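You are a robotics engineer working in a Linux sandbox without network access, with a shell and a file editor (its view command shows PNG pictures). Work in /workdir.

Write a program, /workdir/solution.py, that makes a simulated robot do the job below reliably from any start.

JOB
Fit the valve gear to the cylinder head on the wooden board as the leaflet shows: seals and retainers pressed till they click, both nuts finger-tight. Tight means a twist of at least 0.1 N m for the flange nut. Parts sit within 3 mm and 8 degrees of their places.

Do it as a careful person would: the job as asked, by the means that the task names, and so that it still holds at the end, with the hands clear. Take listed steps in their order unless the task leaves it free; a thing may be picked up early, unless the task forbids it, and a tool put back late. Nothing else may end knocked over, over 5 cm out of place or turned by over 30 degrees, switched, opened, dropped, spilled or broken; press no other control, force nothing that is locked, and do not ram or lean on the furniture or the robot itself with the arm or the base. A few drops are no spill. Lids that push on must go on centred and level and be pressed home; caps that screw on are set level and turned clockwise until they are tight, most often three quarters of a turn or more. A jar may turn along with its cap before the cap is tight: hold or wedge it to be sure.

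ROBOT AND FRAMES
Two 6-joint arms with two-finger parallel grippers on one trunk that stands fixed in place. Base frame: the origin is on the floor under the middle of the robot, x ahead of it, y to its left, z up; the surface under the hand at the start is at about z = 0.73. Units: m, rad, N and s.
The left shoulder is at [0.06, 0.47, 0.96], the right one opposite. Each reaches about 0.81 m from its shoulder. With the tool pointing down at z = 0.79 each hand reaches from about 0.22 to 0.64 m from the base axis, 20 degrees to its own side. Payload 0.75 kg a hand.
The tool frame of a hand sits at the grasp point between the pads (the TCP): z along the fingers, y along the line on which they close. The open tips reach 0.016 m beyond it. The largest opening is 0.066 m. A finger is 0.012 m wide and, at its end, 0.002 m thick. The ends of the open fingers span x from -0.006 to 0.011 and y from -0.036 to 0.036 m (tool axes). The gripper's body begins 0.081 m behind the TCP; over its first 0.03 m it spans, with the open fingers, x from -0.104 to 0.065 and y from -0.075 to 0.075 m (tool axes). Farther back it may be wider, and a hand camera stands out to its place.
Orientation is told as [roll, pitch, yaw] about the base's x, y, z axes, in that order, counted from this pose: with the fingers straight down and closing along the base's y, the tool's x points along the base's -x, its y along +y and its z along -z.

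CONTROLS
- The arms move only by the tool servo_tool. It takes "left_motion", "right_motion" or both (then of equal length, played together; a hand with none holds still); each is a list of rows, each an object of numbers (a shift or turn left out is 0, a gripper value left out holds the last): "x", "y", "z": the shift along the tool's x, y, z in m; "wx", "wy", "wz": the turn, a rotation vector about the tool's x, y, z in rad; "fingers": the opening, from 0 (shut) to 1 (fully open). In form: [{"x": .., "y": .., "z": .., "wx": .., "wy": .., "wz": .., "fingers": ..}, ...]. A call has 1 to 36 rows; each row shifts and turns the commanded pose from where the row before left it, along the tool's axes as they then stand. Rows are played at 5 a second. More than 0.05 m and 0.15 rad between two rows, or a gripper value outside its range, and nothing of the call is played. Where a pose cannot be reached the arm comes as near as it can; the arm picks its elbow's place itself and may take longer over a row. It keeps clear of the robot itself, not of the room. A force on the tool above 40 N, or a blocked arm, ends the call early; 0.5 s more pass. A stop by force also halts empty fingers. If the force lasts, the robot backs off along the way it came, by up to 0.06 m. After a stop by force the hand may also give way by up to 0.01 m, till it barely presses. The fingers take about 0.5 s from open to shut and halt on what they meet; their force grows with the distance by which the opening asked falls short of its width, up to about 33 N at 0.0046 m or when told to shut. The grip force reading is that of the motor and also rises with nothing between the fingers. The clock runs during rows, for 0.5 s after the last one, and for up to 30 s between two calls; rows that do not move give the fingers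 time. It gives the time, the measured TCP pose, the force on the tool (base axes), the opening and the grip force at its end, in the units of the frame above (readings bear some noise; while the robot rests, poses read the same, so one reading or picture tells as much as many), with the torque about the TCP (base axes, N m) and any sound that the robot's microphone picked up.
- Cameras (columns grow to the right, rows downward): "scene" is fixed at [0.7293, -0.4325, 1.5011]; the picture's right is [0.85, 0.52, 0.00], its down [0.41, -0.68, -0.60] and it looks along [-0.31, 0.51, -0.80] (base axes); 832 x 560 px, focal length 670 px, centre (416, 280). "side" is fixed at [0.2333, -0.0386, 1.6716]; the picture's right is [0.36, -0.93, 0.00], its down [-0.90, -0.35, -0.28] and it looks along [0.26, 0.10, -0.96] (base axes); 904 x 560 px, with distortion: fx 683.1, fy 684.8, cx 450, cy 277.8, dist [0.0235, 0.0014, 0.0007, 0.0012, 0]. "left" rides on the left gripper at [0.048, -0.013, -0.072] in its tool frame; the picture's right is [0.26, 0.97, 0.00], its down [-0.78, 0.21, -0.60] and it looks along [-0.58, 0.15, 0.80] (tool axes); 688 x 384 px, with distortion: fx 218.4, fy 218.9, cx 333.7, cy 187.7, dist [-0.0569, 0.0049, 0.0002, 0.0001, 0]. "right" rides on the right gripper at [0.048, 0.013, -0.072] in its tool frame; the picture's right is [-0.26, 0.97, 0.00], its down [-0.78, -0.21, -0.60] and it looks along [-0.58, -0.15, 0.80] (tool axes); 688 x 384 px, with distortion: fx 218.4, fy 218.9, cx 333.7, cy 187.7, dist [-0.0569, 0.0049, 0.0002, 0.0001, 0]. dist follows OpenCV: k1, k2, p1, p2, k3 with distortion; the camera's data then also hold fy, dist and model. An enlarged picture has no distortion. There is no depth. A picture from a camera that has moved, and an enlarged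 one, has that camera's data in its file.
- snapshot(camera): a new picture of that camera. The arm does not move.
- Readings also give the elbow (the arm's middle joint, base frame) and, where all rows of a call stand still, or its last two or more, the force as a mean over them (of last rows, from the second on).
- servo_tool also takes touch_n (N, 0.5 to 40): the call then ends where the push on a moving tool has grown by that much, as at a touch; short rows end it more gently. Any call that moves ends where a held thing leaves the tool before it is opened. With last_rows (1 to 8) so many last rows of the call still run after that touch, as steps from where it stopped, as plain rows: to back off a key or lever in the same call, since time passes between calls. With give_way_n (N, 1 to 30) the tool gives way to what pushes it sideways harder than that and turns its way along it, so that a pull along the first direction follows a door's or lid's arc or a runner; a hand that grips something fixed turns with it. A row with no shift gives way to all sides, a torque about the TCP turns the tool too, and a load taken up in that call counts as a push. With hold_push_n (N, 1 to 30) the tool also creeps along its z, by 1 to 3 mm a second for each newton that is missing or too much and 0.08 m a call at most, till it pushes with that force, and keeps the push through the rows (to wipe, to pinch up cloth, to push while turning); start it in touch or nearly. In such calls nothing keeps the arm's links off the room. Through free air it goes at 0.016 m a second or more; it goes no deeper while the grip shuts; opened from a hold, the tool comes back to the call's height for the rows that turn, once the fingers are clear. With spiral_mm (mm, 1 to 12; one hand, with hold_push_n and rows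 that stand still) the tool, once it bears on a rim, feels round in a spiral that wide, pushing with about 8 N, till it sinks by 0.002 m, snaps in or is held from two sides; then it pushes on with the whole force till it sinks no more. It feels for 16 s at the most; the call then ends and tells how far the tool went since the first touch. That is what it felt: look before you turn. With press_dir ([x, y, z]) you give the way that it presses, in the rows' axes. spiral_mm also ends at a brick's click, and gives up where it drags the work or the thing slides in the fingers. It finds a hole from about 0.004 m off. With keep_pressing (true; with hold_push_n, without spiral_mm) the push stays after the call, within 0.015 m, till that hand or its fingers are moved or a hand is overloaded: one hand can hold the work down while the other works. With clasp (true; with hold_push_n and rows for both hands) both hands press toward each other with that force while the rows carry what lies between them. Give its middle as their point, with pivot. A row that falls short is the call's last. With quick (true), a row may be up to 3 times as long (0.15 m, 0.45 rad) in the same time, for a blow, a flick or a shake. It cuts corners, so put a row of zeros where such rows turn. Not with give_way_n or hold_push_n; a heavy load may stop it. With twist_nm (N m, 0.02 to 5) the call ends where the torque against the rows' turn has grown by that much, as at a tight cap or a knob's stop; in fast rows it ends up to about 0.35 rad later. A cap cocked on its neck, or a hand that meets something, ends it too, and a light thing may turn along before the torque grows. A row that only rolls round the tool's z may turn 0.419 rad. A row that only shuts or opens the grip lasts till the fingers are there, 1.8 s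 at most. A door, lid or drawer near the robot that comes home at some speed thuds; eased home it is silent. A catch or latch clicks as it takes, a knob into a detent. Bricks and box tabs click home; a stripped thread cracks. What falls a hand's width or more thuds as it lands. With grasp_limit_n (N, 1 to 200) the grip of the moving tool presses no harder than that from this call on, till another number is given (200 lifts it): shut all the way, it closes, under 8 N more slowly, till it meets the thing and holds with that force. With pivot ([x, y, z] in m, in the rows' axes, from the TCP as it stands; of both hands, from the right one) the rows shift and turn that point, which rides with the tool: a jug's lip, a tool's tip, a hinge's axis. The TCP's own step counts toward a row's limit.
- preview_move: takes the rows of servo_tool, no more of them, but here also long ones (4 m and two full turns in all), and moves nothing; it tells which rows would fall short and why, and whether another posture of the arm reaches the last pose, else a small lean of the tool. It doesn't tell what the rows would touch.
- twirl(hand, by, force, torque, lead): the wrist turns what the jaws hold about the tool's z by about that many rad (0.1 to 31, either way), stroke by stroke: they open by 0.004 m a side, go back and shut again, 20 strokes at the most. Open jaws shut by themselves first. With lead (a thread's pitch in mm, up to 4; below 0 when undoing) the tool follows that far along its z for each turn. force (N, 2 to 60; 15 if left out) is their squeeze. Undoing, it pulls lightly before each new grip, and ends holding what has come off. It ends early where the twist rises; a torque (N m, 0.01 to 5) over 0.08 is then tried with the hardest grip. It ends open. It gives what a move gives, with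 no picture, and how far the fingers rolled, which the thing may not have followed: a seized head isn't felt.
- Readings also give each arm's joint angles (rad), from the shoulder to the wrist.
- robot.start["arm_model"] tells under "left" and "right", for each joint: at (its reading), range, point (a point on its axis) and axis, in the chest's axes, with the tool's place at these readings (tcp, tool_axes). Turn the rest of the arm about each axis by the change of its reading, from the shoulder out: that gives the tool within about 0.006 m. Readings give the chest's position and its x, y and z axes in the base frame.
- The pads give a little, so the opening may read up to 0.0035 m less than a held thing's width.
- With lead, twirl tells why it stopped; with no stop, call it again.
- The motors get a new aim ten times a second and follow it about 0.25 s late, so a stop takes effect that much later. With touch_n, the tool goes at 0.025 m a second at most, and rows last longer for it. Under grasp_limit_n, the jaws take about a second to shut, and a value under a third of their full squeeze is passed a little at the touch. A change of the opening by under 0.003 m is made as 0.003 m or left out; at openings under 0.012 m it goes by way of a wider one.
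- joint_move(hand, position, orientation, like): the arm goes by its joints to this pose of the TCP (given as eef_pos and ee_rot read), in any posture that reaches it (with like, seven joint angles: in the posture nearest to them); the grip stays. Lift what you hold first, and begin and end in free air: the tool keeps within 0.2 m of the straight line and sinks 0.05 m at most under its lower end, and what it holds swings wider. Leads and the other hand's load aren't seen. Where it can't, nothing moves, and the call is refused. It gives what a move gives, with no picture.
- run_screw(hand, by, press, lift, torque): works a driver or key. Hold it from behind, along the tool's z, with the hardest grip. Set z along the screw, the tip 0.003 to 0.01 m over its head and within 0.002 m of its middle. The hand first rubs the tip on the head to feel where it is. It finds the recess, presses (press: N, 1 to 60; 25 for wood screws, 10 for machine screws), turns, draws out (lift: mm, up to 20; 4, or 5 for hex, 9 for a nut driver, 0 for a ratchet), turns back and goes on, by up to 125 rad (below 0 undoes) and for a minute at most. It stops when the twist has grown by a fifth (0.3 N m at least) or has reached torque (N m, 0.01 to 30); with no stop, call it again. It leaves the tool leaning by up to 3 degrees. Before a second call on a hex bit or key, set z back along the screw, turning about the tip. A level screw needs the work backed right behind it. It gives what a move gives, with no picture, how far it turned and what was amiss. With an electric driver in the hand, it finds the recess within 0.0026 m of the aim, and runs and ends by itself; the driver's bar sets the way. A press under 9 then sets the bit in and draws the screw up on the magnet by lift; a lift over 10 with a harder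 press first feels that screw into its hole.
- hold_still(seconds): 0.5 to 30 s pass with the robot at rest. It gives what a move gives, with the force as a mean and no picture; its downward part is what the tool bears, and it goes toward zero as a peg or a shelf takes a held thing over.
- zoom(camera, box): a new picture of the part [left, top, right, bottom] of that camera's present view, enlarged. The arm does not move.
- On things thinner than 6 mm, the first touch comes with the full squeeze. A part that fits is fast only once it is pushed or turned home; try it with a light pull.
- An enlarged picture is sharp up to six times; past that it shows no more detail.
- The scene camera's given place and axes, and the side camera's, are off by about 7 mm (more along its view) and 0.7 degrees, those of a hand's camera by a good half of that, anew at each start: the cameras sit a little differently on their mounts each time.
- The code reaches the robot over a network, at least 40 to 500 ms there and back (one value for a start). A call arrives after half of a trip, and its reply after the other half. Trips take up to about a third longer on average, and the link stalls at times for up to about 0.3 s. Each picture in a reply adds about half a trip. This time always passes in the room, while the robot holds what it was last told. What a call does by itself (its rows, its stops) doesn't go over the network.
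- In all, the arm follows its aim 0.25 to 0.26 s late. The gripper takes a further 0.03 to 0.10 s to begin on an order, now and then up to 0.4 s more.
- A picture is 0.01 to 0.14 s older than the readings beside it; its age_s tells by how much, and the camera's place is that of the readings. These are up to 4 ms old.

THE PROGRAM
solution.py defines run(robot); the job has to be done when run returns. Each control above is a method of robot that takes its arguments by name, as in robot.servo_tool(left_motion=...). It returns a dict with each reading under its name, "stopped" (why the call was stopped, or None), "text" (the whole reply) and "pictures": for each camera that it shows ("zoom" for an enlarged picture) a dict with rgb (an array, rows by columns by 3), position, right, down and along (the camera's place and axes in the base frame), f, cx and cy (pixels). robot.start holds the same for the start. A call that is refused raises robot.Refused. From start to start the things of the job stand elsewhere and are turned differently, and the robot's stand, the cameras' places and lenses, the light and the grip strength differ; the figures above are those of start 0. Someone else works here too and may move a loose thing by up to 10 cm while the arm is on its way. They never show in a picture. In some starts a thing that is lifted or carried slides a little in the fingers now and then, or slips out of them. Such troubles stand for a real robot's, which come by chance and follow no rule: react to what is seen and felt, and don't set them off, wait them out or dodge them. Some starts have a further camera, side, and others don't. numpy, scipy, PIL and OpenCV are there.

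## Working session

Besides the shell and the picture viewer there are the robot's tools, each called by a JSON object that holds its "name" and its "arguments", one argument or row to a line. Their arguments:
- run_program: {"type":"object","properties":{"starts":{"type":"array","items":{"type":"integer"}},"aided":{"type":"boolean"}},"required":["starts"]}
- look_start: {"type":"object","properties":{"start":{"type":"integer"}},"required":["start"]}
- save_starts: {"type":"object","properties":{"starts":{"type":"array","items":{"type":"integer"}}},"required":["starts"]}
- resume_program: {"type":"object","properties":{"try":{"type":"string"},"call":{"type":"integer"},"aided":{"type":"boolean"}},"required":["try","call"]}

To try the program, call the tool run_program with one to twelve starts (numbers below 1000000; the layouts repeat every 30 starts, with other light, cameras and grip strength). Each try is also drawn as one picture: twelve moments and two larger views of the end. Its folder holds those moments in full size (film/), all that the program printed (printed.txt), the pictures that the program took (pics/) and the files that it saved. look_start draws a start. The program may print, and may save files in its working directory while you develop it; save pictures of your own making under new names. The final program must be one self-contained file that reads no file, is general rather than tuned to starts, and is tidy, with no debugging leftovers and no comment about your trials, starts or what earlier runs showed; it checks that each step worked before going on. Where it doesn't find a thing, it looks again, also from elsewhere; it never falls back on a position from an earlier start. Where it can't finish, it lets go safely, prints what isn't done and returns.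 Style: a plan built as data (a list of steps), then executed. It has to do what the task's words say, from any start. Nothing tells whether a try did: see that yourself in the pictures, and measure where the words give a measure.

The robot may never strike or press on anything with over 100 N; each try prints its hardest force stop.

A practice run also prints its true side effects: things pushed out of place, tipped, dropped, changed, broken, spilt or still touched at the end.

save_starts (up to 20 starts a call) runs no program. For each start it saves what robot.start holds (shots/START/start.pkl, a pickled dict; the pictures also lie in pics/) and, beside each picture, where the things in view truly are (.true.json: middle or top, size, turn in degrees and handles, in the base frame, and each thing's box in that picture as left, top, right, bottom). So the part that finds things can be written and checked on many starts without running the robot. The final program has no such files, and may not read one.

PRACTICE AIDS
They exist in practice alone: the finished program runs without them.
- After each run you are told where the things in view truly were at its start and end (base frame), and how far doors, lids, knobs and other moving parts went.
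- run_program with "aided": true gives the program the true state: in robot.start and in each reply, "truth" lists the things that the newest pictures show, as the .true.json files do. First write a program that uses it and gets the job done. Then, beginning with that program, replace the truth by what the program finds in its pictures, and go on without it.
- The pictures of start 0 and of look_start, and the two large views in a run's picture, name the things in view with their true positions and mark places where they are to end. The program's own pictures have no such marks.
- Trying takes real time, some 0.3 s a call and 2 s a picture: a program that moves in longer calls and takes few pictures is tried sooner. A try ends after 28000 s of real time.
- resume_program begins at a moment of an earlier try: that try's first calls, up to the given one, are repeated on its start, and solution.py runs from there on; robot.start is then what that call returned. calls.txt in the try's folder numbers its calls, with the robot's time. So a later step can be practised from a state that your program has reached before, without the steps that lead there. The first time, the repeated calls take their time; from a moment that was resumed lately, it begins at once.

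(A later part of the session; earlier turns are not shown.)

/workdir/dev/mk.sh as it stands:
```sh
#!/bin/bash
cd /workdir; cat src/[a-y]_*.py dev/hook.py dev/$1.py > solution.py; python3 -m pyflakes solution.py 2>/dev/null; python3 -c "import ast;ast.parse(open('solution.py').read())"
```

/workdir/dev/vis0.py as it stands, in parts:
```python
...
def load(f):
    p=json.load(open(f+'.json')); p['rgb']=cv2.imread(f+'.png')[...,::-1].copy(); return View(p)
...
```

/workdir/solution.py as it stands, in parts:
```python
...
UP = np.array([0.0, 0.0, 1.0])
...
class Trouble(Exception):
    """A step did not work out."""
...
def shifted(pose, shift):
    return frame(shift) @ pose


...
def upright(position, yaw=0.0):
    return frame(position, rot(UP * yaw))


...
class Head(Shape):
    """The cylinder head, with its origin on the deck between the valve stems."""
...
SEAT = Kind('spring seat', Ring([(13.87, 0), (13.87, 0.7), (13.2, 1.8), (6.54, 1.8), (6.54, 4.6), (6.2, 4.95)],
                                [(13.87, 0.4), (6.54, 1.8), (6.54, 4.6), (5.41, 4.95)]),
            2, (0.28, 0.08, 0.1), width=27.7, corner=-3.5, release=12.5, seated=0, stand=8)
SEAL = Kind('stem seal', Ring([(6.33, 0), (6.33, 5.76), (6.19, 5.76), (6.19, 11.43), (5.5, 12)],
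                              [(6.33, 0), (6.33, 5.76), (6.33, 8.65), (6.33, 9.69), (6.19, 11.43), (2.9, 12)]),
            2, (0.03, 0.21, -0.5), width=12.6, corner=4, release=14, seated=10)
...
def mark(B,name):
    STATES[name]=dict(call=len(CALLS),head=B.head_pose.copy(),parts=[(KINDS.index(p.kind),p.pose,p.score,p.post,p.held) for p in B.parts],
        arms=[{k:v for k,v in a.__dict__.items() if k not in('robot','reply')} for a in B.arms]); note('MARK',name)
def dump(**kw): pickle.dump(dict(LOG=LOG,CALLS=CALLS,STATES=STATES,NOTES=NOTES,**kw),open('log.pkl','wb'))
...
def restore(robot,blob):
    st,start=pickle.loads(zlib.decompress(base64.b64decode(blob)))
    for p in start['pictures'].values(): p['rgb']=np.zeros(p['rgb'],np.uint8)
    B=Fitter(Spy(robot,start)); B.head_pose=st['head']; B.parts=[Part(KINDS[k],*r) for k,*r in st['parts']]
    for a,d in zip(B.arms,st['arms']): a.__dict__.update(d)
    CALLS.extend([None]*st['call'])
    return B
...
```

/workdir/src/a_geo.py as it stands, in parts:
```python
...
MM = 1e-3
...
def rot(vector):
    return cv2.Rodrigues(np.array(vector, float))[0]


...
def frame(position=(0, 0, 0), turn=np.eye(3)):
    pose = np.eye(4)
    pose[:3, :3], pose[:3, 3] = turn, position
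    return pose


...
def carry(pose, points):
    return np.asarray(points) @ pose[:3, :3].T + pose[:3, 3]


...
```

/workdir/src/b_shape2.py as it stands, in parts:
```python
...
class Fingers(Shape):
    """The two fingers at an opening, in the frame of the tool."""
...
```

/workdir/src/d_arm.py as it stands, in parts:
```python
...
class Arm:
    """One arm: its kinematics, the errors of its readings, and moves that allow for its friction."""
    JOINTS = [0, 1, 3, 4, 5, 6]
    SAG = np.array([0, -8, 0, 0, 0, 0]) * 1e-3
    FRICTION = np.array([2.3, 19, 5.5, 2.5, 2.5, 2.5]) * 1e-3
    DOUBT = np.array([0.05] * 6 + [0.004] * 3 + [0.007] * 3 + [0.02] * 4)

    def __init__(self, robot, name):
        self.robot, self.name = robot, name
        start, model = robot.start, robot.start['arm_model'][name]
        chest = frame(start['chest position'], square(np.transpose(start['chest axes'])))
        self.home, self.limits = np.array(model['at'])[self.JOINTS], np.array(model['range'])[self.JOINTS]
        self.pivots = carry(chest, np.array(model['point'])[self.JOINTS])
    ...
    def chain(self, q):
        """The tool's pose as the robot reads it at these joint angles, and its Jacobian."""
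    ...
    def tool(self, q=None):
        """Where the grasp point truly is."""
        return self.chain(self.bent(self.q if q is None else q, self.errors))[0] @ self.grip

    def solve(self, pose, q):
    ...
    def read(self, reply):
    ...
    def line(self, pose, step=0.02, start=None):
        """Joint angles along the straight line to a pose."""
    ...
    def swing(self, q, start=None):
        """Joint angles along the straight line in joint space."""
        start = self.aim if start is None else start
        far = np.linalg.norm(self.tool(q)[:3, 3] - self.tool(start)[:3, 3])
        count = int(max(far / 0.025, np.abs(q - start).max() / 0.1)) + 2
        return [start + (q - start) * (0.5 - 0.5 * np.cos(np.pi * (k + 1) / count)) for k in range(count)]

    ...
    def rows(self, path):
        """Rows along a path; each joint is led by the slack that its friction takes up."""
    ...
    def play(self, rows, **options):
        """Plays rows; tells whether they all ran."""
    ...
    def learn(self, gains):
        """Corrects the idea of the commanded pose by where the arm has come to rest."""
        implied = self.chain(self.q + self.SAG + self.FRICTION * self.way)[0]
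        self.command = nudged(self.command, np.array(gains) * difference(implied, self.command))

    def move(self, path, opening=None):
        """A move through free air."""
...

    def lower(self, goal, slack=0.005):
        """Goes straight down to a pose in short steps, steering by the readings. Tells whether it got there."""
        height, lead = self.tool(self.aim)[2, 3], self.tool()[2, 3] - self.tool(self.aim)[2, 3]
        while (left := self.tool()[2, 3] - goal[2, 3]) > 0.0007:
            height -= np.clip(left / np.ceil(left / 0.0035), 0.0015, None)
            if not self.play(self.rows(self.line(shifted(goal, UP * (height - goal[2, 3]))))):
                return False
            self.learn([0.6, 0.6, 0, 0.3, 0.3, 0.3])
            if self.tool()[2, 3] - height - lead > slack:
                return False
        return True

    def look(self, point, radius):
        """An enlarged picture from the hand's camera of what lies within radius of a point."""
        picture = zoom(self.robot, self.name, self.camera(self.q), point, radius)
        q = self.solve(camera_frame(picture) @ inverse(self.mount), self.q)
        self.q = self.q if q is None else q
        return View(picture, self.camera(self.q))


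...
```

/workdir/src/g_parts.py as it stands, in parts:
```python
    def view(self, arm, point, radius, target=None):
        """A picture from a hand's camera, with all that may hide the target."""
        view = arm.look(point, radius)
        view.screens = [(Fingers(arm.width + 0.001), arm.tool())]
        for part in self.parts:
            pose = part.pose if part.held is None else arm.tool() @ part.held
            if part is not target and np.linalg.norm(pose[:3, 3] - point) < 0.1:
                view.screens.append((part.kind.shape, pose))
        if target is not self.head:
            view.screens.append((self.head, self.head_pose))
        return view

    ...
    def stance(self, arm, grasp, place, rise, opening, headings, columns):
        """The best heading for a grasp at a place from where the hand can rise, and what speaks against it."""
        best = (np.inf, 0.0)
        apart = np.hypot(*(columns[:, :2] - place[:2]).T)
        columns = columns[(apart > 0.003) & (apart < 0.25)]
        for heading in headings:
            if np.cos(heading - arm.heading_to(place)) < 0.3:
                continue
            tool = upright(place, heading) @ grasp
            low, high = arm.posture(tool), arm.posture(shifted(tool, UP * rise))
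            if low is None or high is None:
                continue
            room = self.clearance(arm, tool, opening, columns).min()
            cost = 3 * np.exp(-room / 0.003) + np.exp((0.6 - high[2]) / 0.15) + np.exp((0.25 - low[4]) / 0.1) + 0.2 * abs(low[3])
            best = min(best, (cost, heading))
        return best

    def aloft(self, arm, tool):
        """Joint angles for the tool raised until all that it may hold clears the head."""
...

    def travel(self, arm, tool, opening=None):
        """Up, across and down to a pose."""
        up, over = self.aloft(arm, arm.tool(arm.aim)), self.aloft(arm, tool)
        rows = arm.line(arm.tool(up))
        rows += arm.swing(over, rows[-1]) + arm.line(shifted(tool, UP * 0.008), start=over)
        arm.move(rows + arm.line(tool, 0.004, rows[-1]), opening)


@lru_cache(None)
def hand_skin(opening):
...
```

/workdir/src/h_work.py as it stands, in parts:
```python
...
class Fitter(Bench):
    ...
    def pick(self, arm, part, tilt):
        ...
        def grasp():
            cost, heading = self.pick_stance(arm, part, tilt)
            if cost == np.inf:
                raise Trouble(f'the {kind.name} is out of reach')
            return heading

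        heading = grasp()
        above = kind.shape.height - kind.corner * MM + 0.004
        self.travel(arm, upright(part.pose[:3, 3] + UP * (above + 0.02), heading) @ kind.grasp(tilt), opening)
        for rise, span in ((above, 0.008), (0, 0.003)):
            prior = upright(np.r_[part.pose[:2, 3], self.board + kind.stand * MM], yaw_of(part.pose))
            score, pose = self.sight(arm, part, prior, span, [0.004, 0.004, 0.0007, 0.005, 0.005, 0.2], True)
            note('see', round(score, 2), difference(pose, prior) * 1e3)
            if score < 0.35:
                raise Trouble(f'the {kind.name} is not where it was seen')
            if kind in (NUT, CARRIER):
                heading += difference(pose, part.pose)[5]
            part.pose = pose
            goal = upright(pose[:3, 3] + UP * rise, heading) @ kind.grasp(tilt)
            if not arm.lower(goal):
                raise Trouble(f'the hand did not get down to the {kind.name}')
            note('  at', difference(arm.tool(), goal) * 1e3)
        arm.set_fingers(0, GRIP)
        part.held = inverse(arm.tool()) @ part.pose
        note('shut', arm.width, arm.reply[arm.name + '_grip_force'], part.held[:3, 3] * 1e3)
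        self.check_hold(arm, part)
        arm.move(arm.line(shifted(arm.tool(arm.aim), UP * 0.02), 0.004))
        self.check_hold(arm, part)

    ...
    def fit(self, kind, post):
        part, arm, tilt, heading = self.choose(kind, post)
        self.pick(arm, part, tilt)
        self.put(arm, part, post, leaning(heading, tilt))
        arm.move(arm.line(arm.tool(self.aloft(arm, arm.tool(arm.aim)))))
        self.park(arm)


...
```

{"name": "run_program", "arguments": {
  "starts": [12]
}}

```text
start 12: the program crashed; ended at 208 s after 92 calls; force stops 0; side effects: none; picture: runs/013_start12/film.png
truly, at the start (base frame, m): spring seat middle [0.479, 0.127, 0.752], turned -90.0 degrees; inner valve spring middle [0.536, 0.127, 0.759], turned -90.0 degrees; outer valve spring middle [0.536, 0.18, 0.759], turned -90.0 degrees; spring seat middle [0.479, -0.097, 0.752], turned -90.0 degrees; inner valve spring middle [0.536, -0.097, 0.759], turned -90.0 degrees; outer valve spring middle [0.536, -0.15, 0.759], turned -90.0 degrees; rocker carrier middle [0.595, -0.168, 0.751], turned -90.0 degrees; stem seal middle [0.479, 0.175, 0.748], turned -90.0 degrees; spring retainer middle [0.597, 0.123, 0.748], turned -90.0 degrees; flange nut middle [0.479, 0.22, 0.748], turned -90.0 degrees; stem seal middle [0.479, -0.145, 0.748], turned -90.0 degrees; spring retainer middle [0.597, -0.093, 0.748], turned -90.0 degrees; flange nut middle [0.479, -0.19, 0.748], turned -90.0 degrees; lapped cylinder head middle [0.54, 0.016, 0.806], turned -90.0 degrees; parts board middle [0.539, 0.015, 0.742], turned -90.0 degrees; float bowl middle [0.482, -0.27, 0.752], turned -90.0 degrees
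truly, at the end (base frame, m): spring seat middle [0.479, 0.127, 0.752], turned -90.0 degrees; inner valve spring middle [0.536, 0.127, 0.759], turned -90.0 degrees; outer valve spring middle [0.536, 0.18, 0.759], turned -90.0 degrees; spring seat middle [0.479, -0.097, 0.752], turned -90.0 degrees; inner valve spring middle [0.536, -0.097, 0.759], turned -90.0 degrees; outer valve spring middle [0.536, -0.15, 0.759], turned -90.0 degrees; rocker carrier middle [0.595, -0.168, 0.751], turned -90.0 degrees; stem seal middle [0.479, 0.175, 0.748], turned -90.0 degrees; spring retainer middle [0.597, 0.123, 0.748], turned -90.0 degrees; flange nut middle [0.479, 0.22, 0.748], turned -90.0 degrees; stem seal middle [0.479, -0.145, 0.748], turned -90.0 degrees; spring retainer middle [0.597, -0.093, 0.748], turned -90.0 degrees; flange nut middle [0.479, -0.19, 0.748], turned -90.0 degrees; lapped cylinder head middle [0.54, 0.016, 0.806], turned -90.0 degrees; parts board middle [0.539, 0.015, 0.742], turned -90.0 degrees; leaflet middle [0.743, 0.006, 0.863], turned -89.0 degrees
  45 fingers [0.69, 0.69] [[ 0.5 -0.  -0.   2.8 -0.5 -2.2]
 [ 0.2  0.   0.6  2.4 -1.8 -2.3]]
  52 fingers [0.67, 0.69] [[-0.   0.7  0.9 -1.9 -1.9  1.6]
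 [-0.3  0.7  1.4 -1.  -2.   1.5]]
  77 survey 18.396706395 [540.6  14.9 798.5]
  77 rocker carrier 0.81 [  56.  -182.7  -56.1]
  77 retainer 0.68 [  58.3 -107.6  -56.1]
  77 retainer 0.67 [ 57.8 108.1 -56.1]
  77 flange nut 0.64 [-60.9 204.9 -56. ]
  77 stem seal 0.63 [ -59.9 -159.2  -56. ]
  77 flange nut 0.63 [ -60.1 -205.2  -56. ]
  77 stem seal 0.59 [-60.6 159.4 -56. ]
  77 spring seat 0.55 [ -60.  -111.8  -48.1]
  77 outer spring 0.55 [  -3.2 -165.1  -55.9]
  77 spring seat 0.53 [-60.2 111.8 -48. ]
  77 outer spring 0.47 [ -3.7 165.2 -56. ]
  77 inner spring 0.47 [  -2.8 -111.6  -55.9]
  77 inner spring 0.45 [ -3.4 111.7 -55.9]
  77 MARK spring seat24.0
  77 choose spring seat (24.0, 0.0) [(3.4, 'l', 35, 297), (3.4, 'l', 40, 297), (3.5, 'r', 40, 63)]
  79 see 0.63 [ 0.1  0.6 -0.3  0.1 -1.2  0. ]
  85   at [-1.2  1.  -0.4  4.1  3.4  0. ]
  86 see 0.72 [-0.1  0.  -0.1  0.2 -2.2 -0.1]
Traceback (most recent call last):
  File "solution.py", line 1186, in run
    mark(B,f'{kind.name}{post[0]}'); B.fit(kind,post)
                                     ~~~~~^^^^^^^^^^^
  File "solution.py", line 1132, in fit
    self.pick(arm, part, tilt)
    ~~~~~~~~~^^^^^^^^^^^^^^^^^
  File "solution.py", line 1074, in pick
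    raise Trouble(f'the hand did not get down to the {kind.name}')
<run_path>.Trouble: the hand did not get down to the spring seat
```

```bash
cd /workdir; cat > dev/tr.py <<'E'
# trace of true tool pose over calls: tr.py RUN first last [arm]
from lib import *
class R: pass
D=pickle.load(open(f'/workdir/runs/{sys.argv[1]}/log.pkl','rb')); rb=R(); rb.start=D['start']; h=sys.argv[4] if len(sys.argv)>4 else 'left'
a=Arm(rb,h); st=list(D['STATES'].values())[0] if D['STATES'] else D['state']; a.__dict__.update(st['arms'][h=='right']); H=st['head']
np.set_printoptions(precision=1)
for i in range(int(sys.argv[2])-1,min(int(sys.argv[3]),len(D['CALLS']))):
    if D['CALLS'][i] is None: continue
    n,kw,r=D['CALLS'][i]
    if h+'_motion' not in kw: print(i+1,n); continue
    a.read(r); rows=kw[h+'_motion']; T=a.tool(); s=np.array([[x.get(k,0) for k in('x','y','z','wx','wy','wz')] for x in rows]).sum(0).reshape(2,3)@T[:3,:3].T
    print(i+1,f"t={r['t']:.1f}",len(rows),'cmd',s.ravel()*1e3,'corner',(carry(T,Fingers.CORNER*MM)-H[:3,3])*1e3,'F',np.array(r[h+'_contact_force']),'M',r[h+'_ft_torque'],f'w={a.width*1e3:.1f}',r['stopped'] or '',{k:v for k,v in kw.items() if 'motion' not in k} or '', ('q',a.q*100) if len(sys.argv)>5 else '')
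E
cd dev; python3 tr.py 013_start12 78 92 left q
```

```text
78 t=196.7 23 cmd [ 193.7 -206.7 -140.  -144.8 -374.3  364.7] corner [-63.  111.3 -21.7] F [ 1.1 -2.   4.3] M [0.24, 0.05, 0.25] w=39.0   ('q', array([ 86. ,  66.3, 164.2, -90.4,  56.4, 150.1]))
79 zoom
80 t=197.9 1 cmd [ 0.8  1.5 -1.1 -2.9 -1.2  2.1] corner [-62.  111.4 -23.1] F [ 2.4 -2.5  4. ] M [0.23, 0.05, 0.24] w=39.0   ('q', array([ 85.8,  66.5, 164.9, -92.5,  55.2, 152.7]))
81 t=198.8 1 cmd [-0.   0.5 -3.2 -0.6  0.3  0.6] corner [-62.3 112.3 -26. ] F [ 2.3 -3.8  4.5] M [0.25, 0.05, 0.26] w=39.0   ('q', array([ 85.7,  67. , 165.3, -93.9,  54.6, 154.1]))
82 t=199.7 1 cmd [ 0.2 -0.1 -3.1 -0.9  0.4  0.7] corner [-62.6 113.1 -30. ] F [-0.3 -1.6  3.8] M [0.25, 0.05, 0.26] w=39.0   ('q', array([ 85.7,  67.8, 165.4, -94.6,  54.3, 155. ]))
83 t=200.5 1 cmd [ 0.4 -0.7 -2.8 -1.9 -0.3  0.4] corner [-62.8 113.7 -33.5] F [-2.1  1.2  4. ] M [0.24, 0.05, 0.2] w=39.0   ('q', array([ 85.6,  68.5, 165.4, -95.3,  53.9, 155.7]))
84 t=201.6 1 cmd [ 0.6 -1.  -2.6 -2.6 -0.9  0.7] corner [-63.9 114.6 -38.4] F [-7.1  5.6  4.6] M [0.25, 0.03, 0.22] w=39.0   ('q', array([ 85.7,  69.4, 165.4, -95.5,  53.8, 156. ]))
85 t=202.5 1 cmd [ 1.1 -1.4 -1.3 -3.7 -2.2  0.7] corner [-63.4 113.6 -39.7] F [-7.   8.6  5.1] M [0.24, -0.05, 0.16] w=39.0   ('q', array([ 85.7,  69.8, 165.3, -96.5,  53.2, 157.6]))
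86 zoom
87 t=203.7 1 cmd [ 0.7 -0.8 -2.8 -1.8 -1.3 -0.2] corner [-63.3 113.6 -42.9] F [-8.2  7.4  5.1] M [0.25, 0.05, 0.24] w=39.0   ('q', array([ 85.6,  70.7, 164.8, -96.2,  53.2, 157.4]))
88 t=204.6 1 cmd [ 0.9 -1.2 -2.4 -3.3 -3.2 -0.6] corner [-62.  112.3 -45.6] F [-8.1  9.3  5.2] M [0.25, 0.04, 0.22] w=39.0   ('q', array([ 85.6,  71.6, 164.2, -97.2,  52.7, 158.8]))
89 t=205.5 1 cmd [ 0.3 -0.5 -2.4 -2.1 -2.7 -1.1] corner [-61.2 112.2 -47.8] F [-7.7  8.7  6.1] M [0.27, 0.02, 0.24] w=39.0   ('q', array([ 85.5,  72.3, 163.9, -97.7,  52.5, 159.2]))
90 t=206.4 1 cmd [-0.3 -0.3 -1.5 -1.8 -2.2 -1. ] corner [-58.9 110.8 -47.2] F [-4.2  4.4  4.6] M [0.23, 0.05, 0.19] w=39.0   ('q', array([  85.5,   72.5,  163.8, -100.7,   51.9,  161.6]))
91 t=207.4 1 cmd [-1.6  0.7 -1.9 -0.4  2.1  0.7] corner [-58.4 110.5 -48.3] F [-1.6  1.1  4.7] M [0.28, -0.03, 0.25] w=39.0   ('q', array([  85.5,   72.9,  163.7, -101.6,   51.7,  163.4]))
92 t=208.3 1 cmd [-2.2  1.1 -3.3  2.1  3.5 -1.5] corner [-59.9 110.1 -51. ] F [ 0.5 -2.1  3.8] M [0.29, -0.07, 0.13] w=39.0   ('q', array([  85.6,   73.2,  164.1, -101.9,   50.7,  164.1]))
```

```bash
cd /workdir; cat > dev/tq.py <<'E'
from lib import *
class R: pass
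D=pickle.load(open(f'/workdir/runs/{sys.argv[1]}/log.pkl','rb')); rb=R(); rb.start=D['start']; h=sys.argv[4] if len(sys.argv)>4 else 'left'
a=Arm(rb,h); np.set_printoptions(precision=2); q0=a.q; C=a.command.copy(); qc=a.q
for i,c in enumerate(D['CALLS']):
    if c is None: continue
    n,kw,r=c
    if h+'_motion' not in kw: continue
    for x in kw[h+'_motion']:
        v=np.array([x.get(k,0) for k in('x','y','z','wx','wy','wz')]); C=C@frame(v[:3],rot(v[3:])); s=a.solve(C,qc); qc=qc if s is None else s
    a.read(r); J=a.chain(a.q)[1]; tau=-J.T@np.r_[r[h+'_contact_force'],r[h+'_ft_torque']]
    if int(sys.argv[2])<=i+1<=int(sys.argv[3]): print(i+1,'q',a.q,'dq',((a.q-q0)*1e3).round(1),'tau',tau,'cmd-q',((qc-a.q)*1e3).round(1))
    q0=a.q
E
cd dev; python3 tq.py 013_start12 1 92 left | cut -c1-230
```

```text
1 q [ 0.43 -0.4   2.17  0.01  1.18 -0.01] dq [-473.2 -687.1  918.3    9.8 -434.9 -909.3] tau [-0.07  0.08  3.45 -0.15  1.88 -0.06] cmd-q [  3.7 -10.1   4.7 -10.   -2.    3.8]
6 q [ 0.76  0.79  0.71  0.    1.39 -0.01] dq [  325.5  1189.4 -1459.5    -9.5   209.4     1.8] tau [ 0.54 -3.42 -6.48  0.09 -5.25 -0.03] cmd-q [ 2.3  7.3 -1.7 -1.1 -1.9  1.4]
8 q [ 0.77  0.55  1.32 -0.03  0.72 -0.  ] dq [  15.9 -233.6  609.3  -26.5 -670.8    5.2] tau [ 0.38 -0.4   4.4   0.11  2.96 -0.01] cmd-q [  2.7 -32.5   7.8  -3.5  -7.6  -2.9]
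10 q [ 0.57  0.56  1.37  0.62  0.77 -1.07] dq [ -198.6     9.5    50.5   647.1    44.3 -1069.9] tau [-0.09  2.93  2.43 -0.39  0.87  0.05] cmd-q [ -4.2  10.9   8.5   3.2   0.9 -10.1]
12 q [ 0.98  0.59  1.36 -0.71  0.76  1.15] dq [  407.8    25.5   -12.9 -1330.8    -3.7  2224.2] tau [ 1.96  0.18 -3.19 -0.29 -2.26 -0.01] cmd-q [ 2.9  9.6 -6.1 -2.6  0.5  6. ]
14 q [ 0.84  0.67  1.03 -0.2   1.04 -0.01] dq [ -137.6    78.   -325.8   510.4   274.7 -1168.2] tau [ 0.04 -2.29 -5.66 -0.33 -3.81  0.02] cmd-q [-3.1  7.8 -4.9  3.2  0.6 -7.1]
16 q [0.7  0.67 1.03 0.13 1.03 0.08] dq [-139.2   -0.7    0.1  328.3   -2.    95.9] tau [0.29 1.46 0.94 0.09 0.21 0.06] cmd-q [-1.1  1.4  3.2 -4.4 -1.3  5.6]
18 q [ 0.44  0.54  1.52  1.01  0.8  -1.57] dq [ -265.6  -127.8   488.1   880.6  -230.  -1652.5] tau [ 0.94 -1.43  2.75 -0.6   2.11 -0.03] cmd-q [ -1.2 -34.2   9.6  -3.2 -10.1  -1.9]
20 q [ 0.77  0.66  0.78 -0.04  1.56  0.03] dq [  334.6   124.4  -740.6 -1049.4   755.6  1605.4] tau [ 0.72 -3.77 -6.33  0.09 -4.52 -0.  ] cmd-q [  4.4  12.5 -14.2  -6.    6.8   2. ]
22 q [ 0.44 -0.41  2.18 -0.03  1.18  0.03] dq [ -330.8 -1070.2  1395.4     7.1  -384.     -8.9] tau [-0.29  0.41  3.71 -0.21  1.8  -0.03] cmd-q [  5.4  -9.7   1.3 -12.4   2.5  13.3]
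40 q [ 0.6   0.64  1.16 -0.06  1.24  0.22] dq [  155.7  1049.8 -1021.    -25.4    65.    197.4] tau [ 0.35  2.67  2.16  0.14  0.45 -0.  ] cmd-q [ 3.  14.8 -0.8 -7.4  4.1  7.1]
42 q [ 0.6   0.65  1.16 -0.06  1.24  0.22] dq [-0.1  5.2 -0.   1.9 -0.2 -0.2] tau [ 0.01  0.25 -1.81 -0.01 -1.49 -0.02] cmd-q [ 3.1  9.7 -0.8 -9.4  4.3  7.3]
44 q [ 0.6   0.65  1.15 -0.06  1.24  0.23] dq [ 0.6  1.  -0.9 -4.3  1.4  2. ] tau [ 0.21  0.46 -0.87  0.01 -0.9  -0.  ] cmd-q [ 2.4  8.7  0.2 -5.1  2.8  5.2]
46 q [ 0.6   0.65  1.15 -0.06  1.24  0.23] dq [ 0.1  0.2  0.2  0.  -0.   0. ] tau [0.24 0.51 0.63 0.15 0.26 0.02] cmd-q [ 2.3  8.5 -0.  -5.1  2.9  5.2]
54 q [ 0.6   0.65  1.13 -0.06  1.26  0.23] dq [ -0.3   0.4 -21.9   2.7  21.4   1.9] tau [-0.08  2.64  2.32  0.02  0.56  0.02] cmd-q [  3.3   7.8  14.4 -10.5  -9.    2.1]
56 q [ 0.49  0.74  0.97 -0.05  1.33  0.18] dq [-106.6   94.  -165.6    5.5   68.9  -42.5] tau [0.11 2.73 2.21 0.04 0.53 0.  ] cmd-q [-0.8  9.7  5.9 -8.3 -2.3  3.7]
58 q [ 0.45 -0.4   2.17 -0.04  1.18  0.03] dq [  -42.2 -1145.2  1207.3    14.1  -155.1  -151.8] tau [-0.05  0.63  4.39  0.03  2.21  0.  ] cmd-q [ 7.9 -7.  -1.8 -9.5  5.4  7.5]
64 q [ 0.82  0.52  1.36 -0.07  1.16  0.3 ] dq [ 368.   927.8 -816.3  -35.   -13.7  269.2] tau [ 0.79  2.67  2.41  0.35  0.49 -0.01] cmd-q [ 4.5 13.6  6.7 -4.6 -1.9  4.3]
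66 q [ 0.44  0.29  1.74 -0.05  1.02  0.18] dq [-373.5 -238.9  378.9   24.2 -141.  -123.8] tau [ 0.24  2.47  2.58  0.08  0.5  -0.06] cmd-q [  3.8   8.6  10.1 -15.6  -5.4   9.7]
68 q [ 0.64  0.87  0.75 -0.07  1.43  0.25] dq [ 198.7  581.6 -988.3  -17.1  409.3   69.7] tau [ 0.2   3.07  3.49  0.08  1.96 -0.05] cmd-q [ 3.3  8.1 -3.8 -7.6  6.1  2.9]
70 q [ 0.45 -0.4   2.16 -0.04  1.19  0.03] dq [ -191.2 -1267.   1413.7    29.1  -242.2  -214.7] tau [-0.29  0.3   3.98 -0.16  2.09 -0.02] cmd-q [  8.5 -10.1   0.3 -11.7   3.4   7.8]
78 q [ 0.86  0.66  1.64 -0.9   0.56  1.5 ] dq [ 407.9 1063.1 -519.9 -867.1 -626.2 1467.8] tau [-0.19  2.45  1.9   0.28  0.08 -0.06] cmd-q [ -0.3  11.4  11.7 -16.3  -5.6  16. ]
80 q [ 0.86  0.66  1.65 -0.93  0.55  1.53] dq [ -1.9   1.5   6.5 -21.2 -12.6  25.9] tau [ 0.05  2.51  2.27  0.37  0.17 -0.06] cmd-q [-2.  10.5  9.6 -3.9  0.7  0.1]
81 q [ 0.86  0.67  1.65 -0.94  0.55  1.54] dq [ -0.4   4.6   4.3 -13.5  -5.7  14.3] tau [-0.51  2.92  2.74  0.39  0.4  -0.06] cmd-q [-2.5 12.   6.8  0.1  1.1 -2.7]
82 q [ 0.86  0.68  1.65 -0.95  0.54  1.55] dq [-0.5  8.2  0.4 -7.4 -2.8  8.6] tau [-0.51  1.98  1.29  0.12 -0.03 -0.07] cmd-q [-2.5 11.4  5.   0.  -0.4 -1.7]
83 q [ 0.86  0.68  1.65 -0.95  0.54  1.56] dq [-0.6  7.   0.7 -7.2 -4.3  7.1] tau [-0.04  1.52  0.13  0.01 -0.52 -0.02] cmd-q [-2.  12.3  1.2  0.  -0.2  0.7]
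84 q [ 0.86  0.69  1.65 -0.96  0.54  1.56] dq [ 0.4  9.4 -0.1 -2.  -1.   3.1] tau [ 0.06  0.64 -2.16 -0.4  -1.36 -0.03] cmd-q [-2.2 11.  -3.3 -4.9 -2.7  7.2]
85 q [ 0.86  0.7   1.65 -0.97  0.53  1.58] dq [  0.3   4.3  -1.1 -10.1  -5.5  16. ] tau [ 1.27  0.56 -2.78 -0.3  -1.91  0.01] cmd-q [-2.4 13.1 -8.3  0.2  0.2 -1.7]
87 q [ 0.86  0.71  1.65 -0.96  0.53  1.57] dq [-0.6  8.6 -5.2  3.2  0.2 -1.7] tau [ 0.44  0.47 -2.83 -0.5  -1.71 -0.05] cmd-q [ -2.1  13.   -7.5 -11.5  -3.9   9.6]
88 q [ 0.86  0.72  1.64 -0.97  0.53  1.59] dq [ -0.6   9.3  -5.6 -10.   -5.6  13.7] tau [ 1.24  0.25 -3.31 -0.48 -2.06 -0.04] cmd-q [ -1.5  11.9  -6.2 -13.7  -3.3   9.5]
89 q [ 0.85  0.72  1.64 -0.98  0.52  1.59] dq [-0.8  6.6 -3.7 -4.9 -1.7  4.3] tau [ 1.15  0.85 -2.79 -0.39 -1.98 -0.04] cmd-q [ -0.4  11.7  -3.4 -22.8  -6.7  20.1]
90 q [ 0.86  0.73  1.64 -1.01  0.52  1.62] dq [  0.3   2.5  -0.6 -29.9  -6.4  23.9] tau [ 0.55  1.12 -1.12 -0.16 -1.1  -0.02] cmd-q [ 0.1 12.2 -0.9 -5.  -4.3  9.5]
91 q [ 0.86  0.73  1.64 -1.02  0.52  1.63] dq [ 0.2  3.5 -1.  -9.1 -1.8 18. ] tau [ 0.15  1.98  0.49  0.1  -0.59 -0.03] cmd-q [ 1.1  9.5  6.3 -2.2 -5.6  1.7]
92 q [ 0.86  0.73  1.64 -1.02  0.51  1.64] dq [ 0.1  2.8  4.5 -3.3 -9.3  6.7] tau [-0.57  2.24  1.66  0.36  0.06  0.07] cmd-q [ 2.1  9.6  9.4 -7.4 -0.6  5.5]
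```

```bash
cd /workdir; python3 - <<'E'
s=open('src/d_arm.py').read()
a=s.index("    def lower(self"); b=s.index("    def look(self")
s=s[:a]+'''    def lower(self, goal, slant=np.zeros(3), slack=0.005):
        """Goes down to a pose in short steps, steering by the readings. Tells whether it got there."""
        lag = first_lag = self.tool()[2, 3] - self.tool(self.aim)[2, 3]
        while (left := self.tool()[2, 3] - goal[2, 3]) > 0.0007:
            left -= max(left / np.ceil(left / 0.0037), 0.0015)
            if not self.play(self.rows(self.line(shifted(goal, slant * left + UP * (left - lag))))):
                return False
            self.learn([0.6, 0.6, 0, 0.15, 0.15, 0.15])
            lag = self.tool()[2, 3] - self.tool(self.aim)[2, 3]
            if lag - first_lag > slack:
                return False
        return True

'''+s[b:]
s=s.replace("np.array([0, -8, 0, 0, 0, 0])","np.array([0, -9, 1, 0, 0, 0])").replace("[2.3, 19, 5.5, 2.5, 2.5, 2.5]","[2.3, 20, 7, 2.5, 2.5, 2.5]")
open('src/d_arm.py','w').write(s)
s=open('src/g_parts.py').read()
s=s.replace("+ 0.2 * abs(low[3])","+ 1.5 * low[3] ** 2")
a=s.index("    def travel(self"); b=s.index("@lru_cache")
s=s[:a]+'''    def travel(self, arm, tool, opening=None, slant=np.zeros(3)):
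        """Up, across and down to a pose."""
        near = shifted(tool, (UP + slant) * 0.012)
        up, over = self.aloft(arm, arm.tool(arm.aim)), self.aloft(arm, near)
        path = arm.line(arm.tool(up))
        path += arm.swing(over, path[-1]) + arm.line(near, start=over)
        arm.move(path + arm.line(tool, 0.005, path[-1]), opening)


'''+s[b:]
open('src/g_parts.py','w').write(s)
s=open('src/h_work.py').read()
s=s.replace("""        self.travel(arm, upright(part.pose[:3, 3] + UP * (above + 0.02), heading) @ kind.grasp(tilt), opening)
""","""        slant = rot(UP * heading) @ [-0.8 * np.tan(tilt), 0, 0]
        self.travel(arm, upright(part.pose[:3, 3] + (UP + slant) * (above + 0.012), heading) @ kind.grasp(tilt), opening, slant)
""")
s=s.replace("upright(pose[:3, 3] + UP * rise, heading)","upright(pose[:3, 3] + (UP + slant) * rise, heading)").replace("""            if not arm.lower(goal):
                raise Trouble(f'the hand""","""            if not arm.lower(goal, slant, 0.008):
                raise Trouble(f'the hand""")
s=s.replace("""                for part in self.parts:
                    if part.kind is kind and part.post is None and cost < np.inf:
""","""                for part in self.parts:
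                    if part.kind is kind and part.post is None and cost < 10 and np.linalg.norm(part.pose[:3, 3] - arm.shoulder) < 0.72:
""")
open('src/h_work.py','w').write(s)
E
cat > dev/rs.py <<'E'
# rs.py RUN STATE eN : build solution.py resuming from a marked state; prints the call number
import sys,pickle,base64,zlib,subprocess
D=pickle.load(open(f'/workdir/runs/{sys.argv[1]}/log.pkl','rb')); st=D['STATES'][sys.argv[2]]; start=dict(D['start'])
start['pictures']={k:dict(p,rgb=p['rgb'].shape) for k,p in start['pictures'].items()}
subprocess.run(['/workdir/dev/mk.sh',sys.argv[3]])
open('/workdir/solution.py','a').write('\nBLOB=%r\n'%base64.b64encode(zlib.compress(pickle.dumps((st,start)))))
print('call',st['call'])
E
cat > dev/e10.py <<'E'
def run(robot):
    B=restore(robot,BLOB)
    try:
        for kind in (SEAT,SEAL):
            for post in Head.STEMS[::-1]:
                mark(B,f'{kind.name}{post[0]}'); B.fit(kind,post)
        mark(B,'end')
    finally: dump(start=B.robot.start)
E
python3 dev/rs.py 013_start12 'spring seat24.0' e10; sed -n 75,79p runs/013_start12/calls.txt
```

```text
call 77
75 178.1 s servo_tool
76 178.2 s zoom
77 184.0 s servo_tool
78 196.7 s servo_tool
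79 196.8 s zoom
```

{"name": "resume_program", "arguments": {
  "try": "013_start12",
  "call": 77
}}

```text
start 12: the program ran to its end; ended at 386 s after 157 calls; force stops 0; side effects: none; picture: runs/014_start12/film.png
truly, at the start (base frame, m): spring seat middle [0.479, 0.127, 0.752], turned -90.0 degrees; inner valve spring middle [0.536, 0.127, 0.759], turned -90.0 degrees; outer valve spring middle [0.536, 0.18, 0.759], turned -90.0 degrees; spring seat middle [0.479, -0.097, 0.752], turned -90.0 degrees; inner valve spring middle [0.536, -0.097, 0.759], turned -90.0 degrees; outer valve spring middle [0.536, -0.15, 0.759], turned -90.0 degrees; rocker carrier middle [0.595, -0.168, 0.751], turned -90.0 degrees; stem seal middle [0.479, 0.175, 0.748], turned -90.0 degrees; spring retainer middle [0.597, 0.123, 0.748], turned -90.0 degrees; flange nut middle [0.479, 0.22, 0.748], turned -90.0 degrees; stem seal middle [0.479, -0.145, 0.748], turned -90.0 degrees; spring retainer middle [0.597, -0.093, 0.748], turned -90.0 degrees; flange nut middle [0.479, -0.19, 0.748], turned -90.0 degrees; lapped cylinder head middle [0.54, 0.016, 0.806], turned -90.0 degrees; parts board middle [0.539, 0.015, 0.742], turned -90.0 degrees; float bowl middle [0.482, -0.27, 0.752], turned -90.0 degrees
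truly, at the end (base frame, m): spring seat middle [0.562, 0.015, 0.8], turned -64.0 degrees; inner valve spring middle [0.535, 0.127, 0.759], turned -90.0 degrees; outer valve spring middle [0.535, 0.18, 0.759], turned -90.0 degrees; spring seat middle [0.514, 0.014, 0.8], turned -131.0 degrees; inner valve spring middle [0.535, -0.097, 0.759], turned -90.0 degrees; outer valve spring middle [0.535, -0.15, 0.759], turned -90.0 degrees; rocker carrier middle [0.594, -0.168, 0.751], turned -90.0 degrees; stem seal middle [0.562, 0.015, 0.815], turned -24.0 degrees; spring retainer middle [0.596, 0.123, 0.748], turned -90.0 degrees; flange nut middle [0.478, 0.22, 0.748], turned -90.0 degrees; stem seal middle [0.514, 0.014, 0.815], turned -29.0 degrees; spring retainer middle [0.596, -0.093, 0.748], turned -90.0 degrees; flange nut middle [0.478, -0.19, 0.748], turned -90.0 degrees; jet baffle middle [0.467, -0.34, 0.735], turned -90.0 degrees; float bowl middle [0.482, -0.27, 0.752], turned -90.0 degrees; bowl nut middle [0.527, -0.335, 0.737], turned -90.0 degrees
3]
 138 hold 0.76 0.0254 [ 3.7 -0.1 14.2] [-0.  -0.   0.1  3.8  1.1  4.7]
 139 head 0.66 [ 0.4  0.2 -0.1] off [-0.6 -2.1  6.4 -6.3  4.8 -4. ]
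 141 down True [ -1.   -1.6  -1.1 -12.5   9.6  -1.6]
 142 hold 0.75 0.0254 [ 3.6 -0.1 14.3] [-0.  -0.   0.1  2.6 -0.3  4.7]
 143 head 0.65 [ 0.4  0.1 -0.3] off [ -1.   -2.   35.4 -13.2   9.2  -1.2]
 156 down False [ 0.5 -0.   0.7  3.3 -6.3  2.6]
 157 hold 0.76 0.0254 [ 3.7 -0.1 14.2] [ 0.   0.  -0.1  0.8 -1.5  1.4]
 160 seated 0.66 [  0.5  -0.2  -0.6   3.  -17.8  -0.4]
 162 MARK stem seal24.0
 162 choose stem seal (24.0, 0.0) [(3.1, 'l', 30, 309), (3.4, 'l', 35, 309), (3.7, 'r', 35, 51)]
 164 see 0.64 [-0.2  0.5  0.3 -0.   2.4 -0.1]
 169   at [  0.2  -0.1  -0.9  -4.3 -11.7  -0.9]
 170 see 0.62 [ 0.1 -0.2  0.1  0.2  1.5 -0.1]
 173   at [-2.8  2.1 -1.8  0.8  4.5 -3. ]
 174 shut 0.0113 33.2 [ 7.4  2.3 19.1]
 175 hold 0.49 0.0113 [ 7.2  0.4 19.1] [ -0.2  -1.9   0.  -33.4 -26.9  39.8]
 177 hold 0.51 0.0113 [ 6.9  0.5 19.2] [ -0.2   0.    0.1  -3.6 -24.9  -2. ]
 179 hold 0.51 0.0113 [ 6.9  0.4 19.2] [ 0.  -0.   0.   3.7  0.3  4.2]
 180 head 0.67 [-0.2  0.1  0. ] off [1.9 1.3 6.7 7.4 7.2 0.8]
 182 down True [-0.3  0.4 -4.5 10.   9.7  1.4]
 183 hold 0.51 0.0113 [ 7.   0.4 19.2] [ 0.  -0.  -0.   1.8  0.4  1.7]
 184 head 0.66 [ 0.3  0.1 -0.1] off [-0.5 -0.2 30.5  8.9  9.5  1.7]
 188 down False [ 0.4 -0.4 24.1  2.1  2.5 -0.9]
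 189 hold 0.52 0.0113 [ 6.9  0.3 19.3] [-0.1 -0.1  0.1 12.1  1.1 -3.1]
 192 seated 0.68 [ 0.8 -0.2  1.2 -7.9 -4.8  0.3]
 194 MARK stem seal-24.0
 194 choose stem seal (-24.0, 0.0) [(2.8, 'r', 30, 27), (3.0, 'r', 35, 33), (3.3, 'r', 25, 39)]
 196 see 0.61 [-0.2 -1.   0.3 -0.9 -1.6  0.2]
 200   at [-0.6  0.1 -0.7 -3.4  2.3 -4.5]
 201 see 0.58 [ 0.1 -0.2  0.1 -0.8 -0.  -0. ]
 207   at [ 0.2 -0.2 -1.8 10.3 -6.3 -1.5]
 208 shut 0.0117 32.9 [ 7.5 -0.1 18.2]
 209 hold 0.38 0.0117 [ 6.9 -0.1 18.5] [ -0.6  -0.    0.3   1.8 -17.4  -0.4]
 211 hold 0.44 0.0117 [ 6.5 -0.1 19.1] [ -0.4   0.    0.6  -6.5 -11.    2.9]
 213 hold 0.43 0.0117 [ 6.5 -0.1 19.1] [ 0.   0.  -0.   1.6 -3.9  4.5]
 214 head 0.67 [-0.8 -0.3 -0.2] off [-0.7 -1.1  9.  -3.7  5.6  2.9]
 217 down True [-0.1 -0.1 -0.4 -3.5  5.6  2. ]
 218 hold 0.43 0.0117 [ 6.5 -0.1 19.1] [-0.   0.   0.   0.4  1.6  6.8]
 219 head 0.67 [-0.6 -0.4  0.1] off [-0.4 -0.6 34.2 -2.5  9.   2.9]
 228 down False [  0.    0.6  10.6   2.4 -10.5   3.1]
 229 hold 0.41 0.0117 [ 6.5 -0.1 18.9] [ 0.1 -0.  -0.2  5.  -0.7  6.2]
 232 seated 0.64 [-0.6 -0.4  0.8  3.6 -9.5  0. ]
 234 MARK end
```

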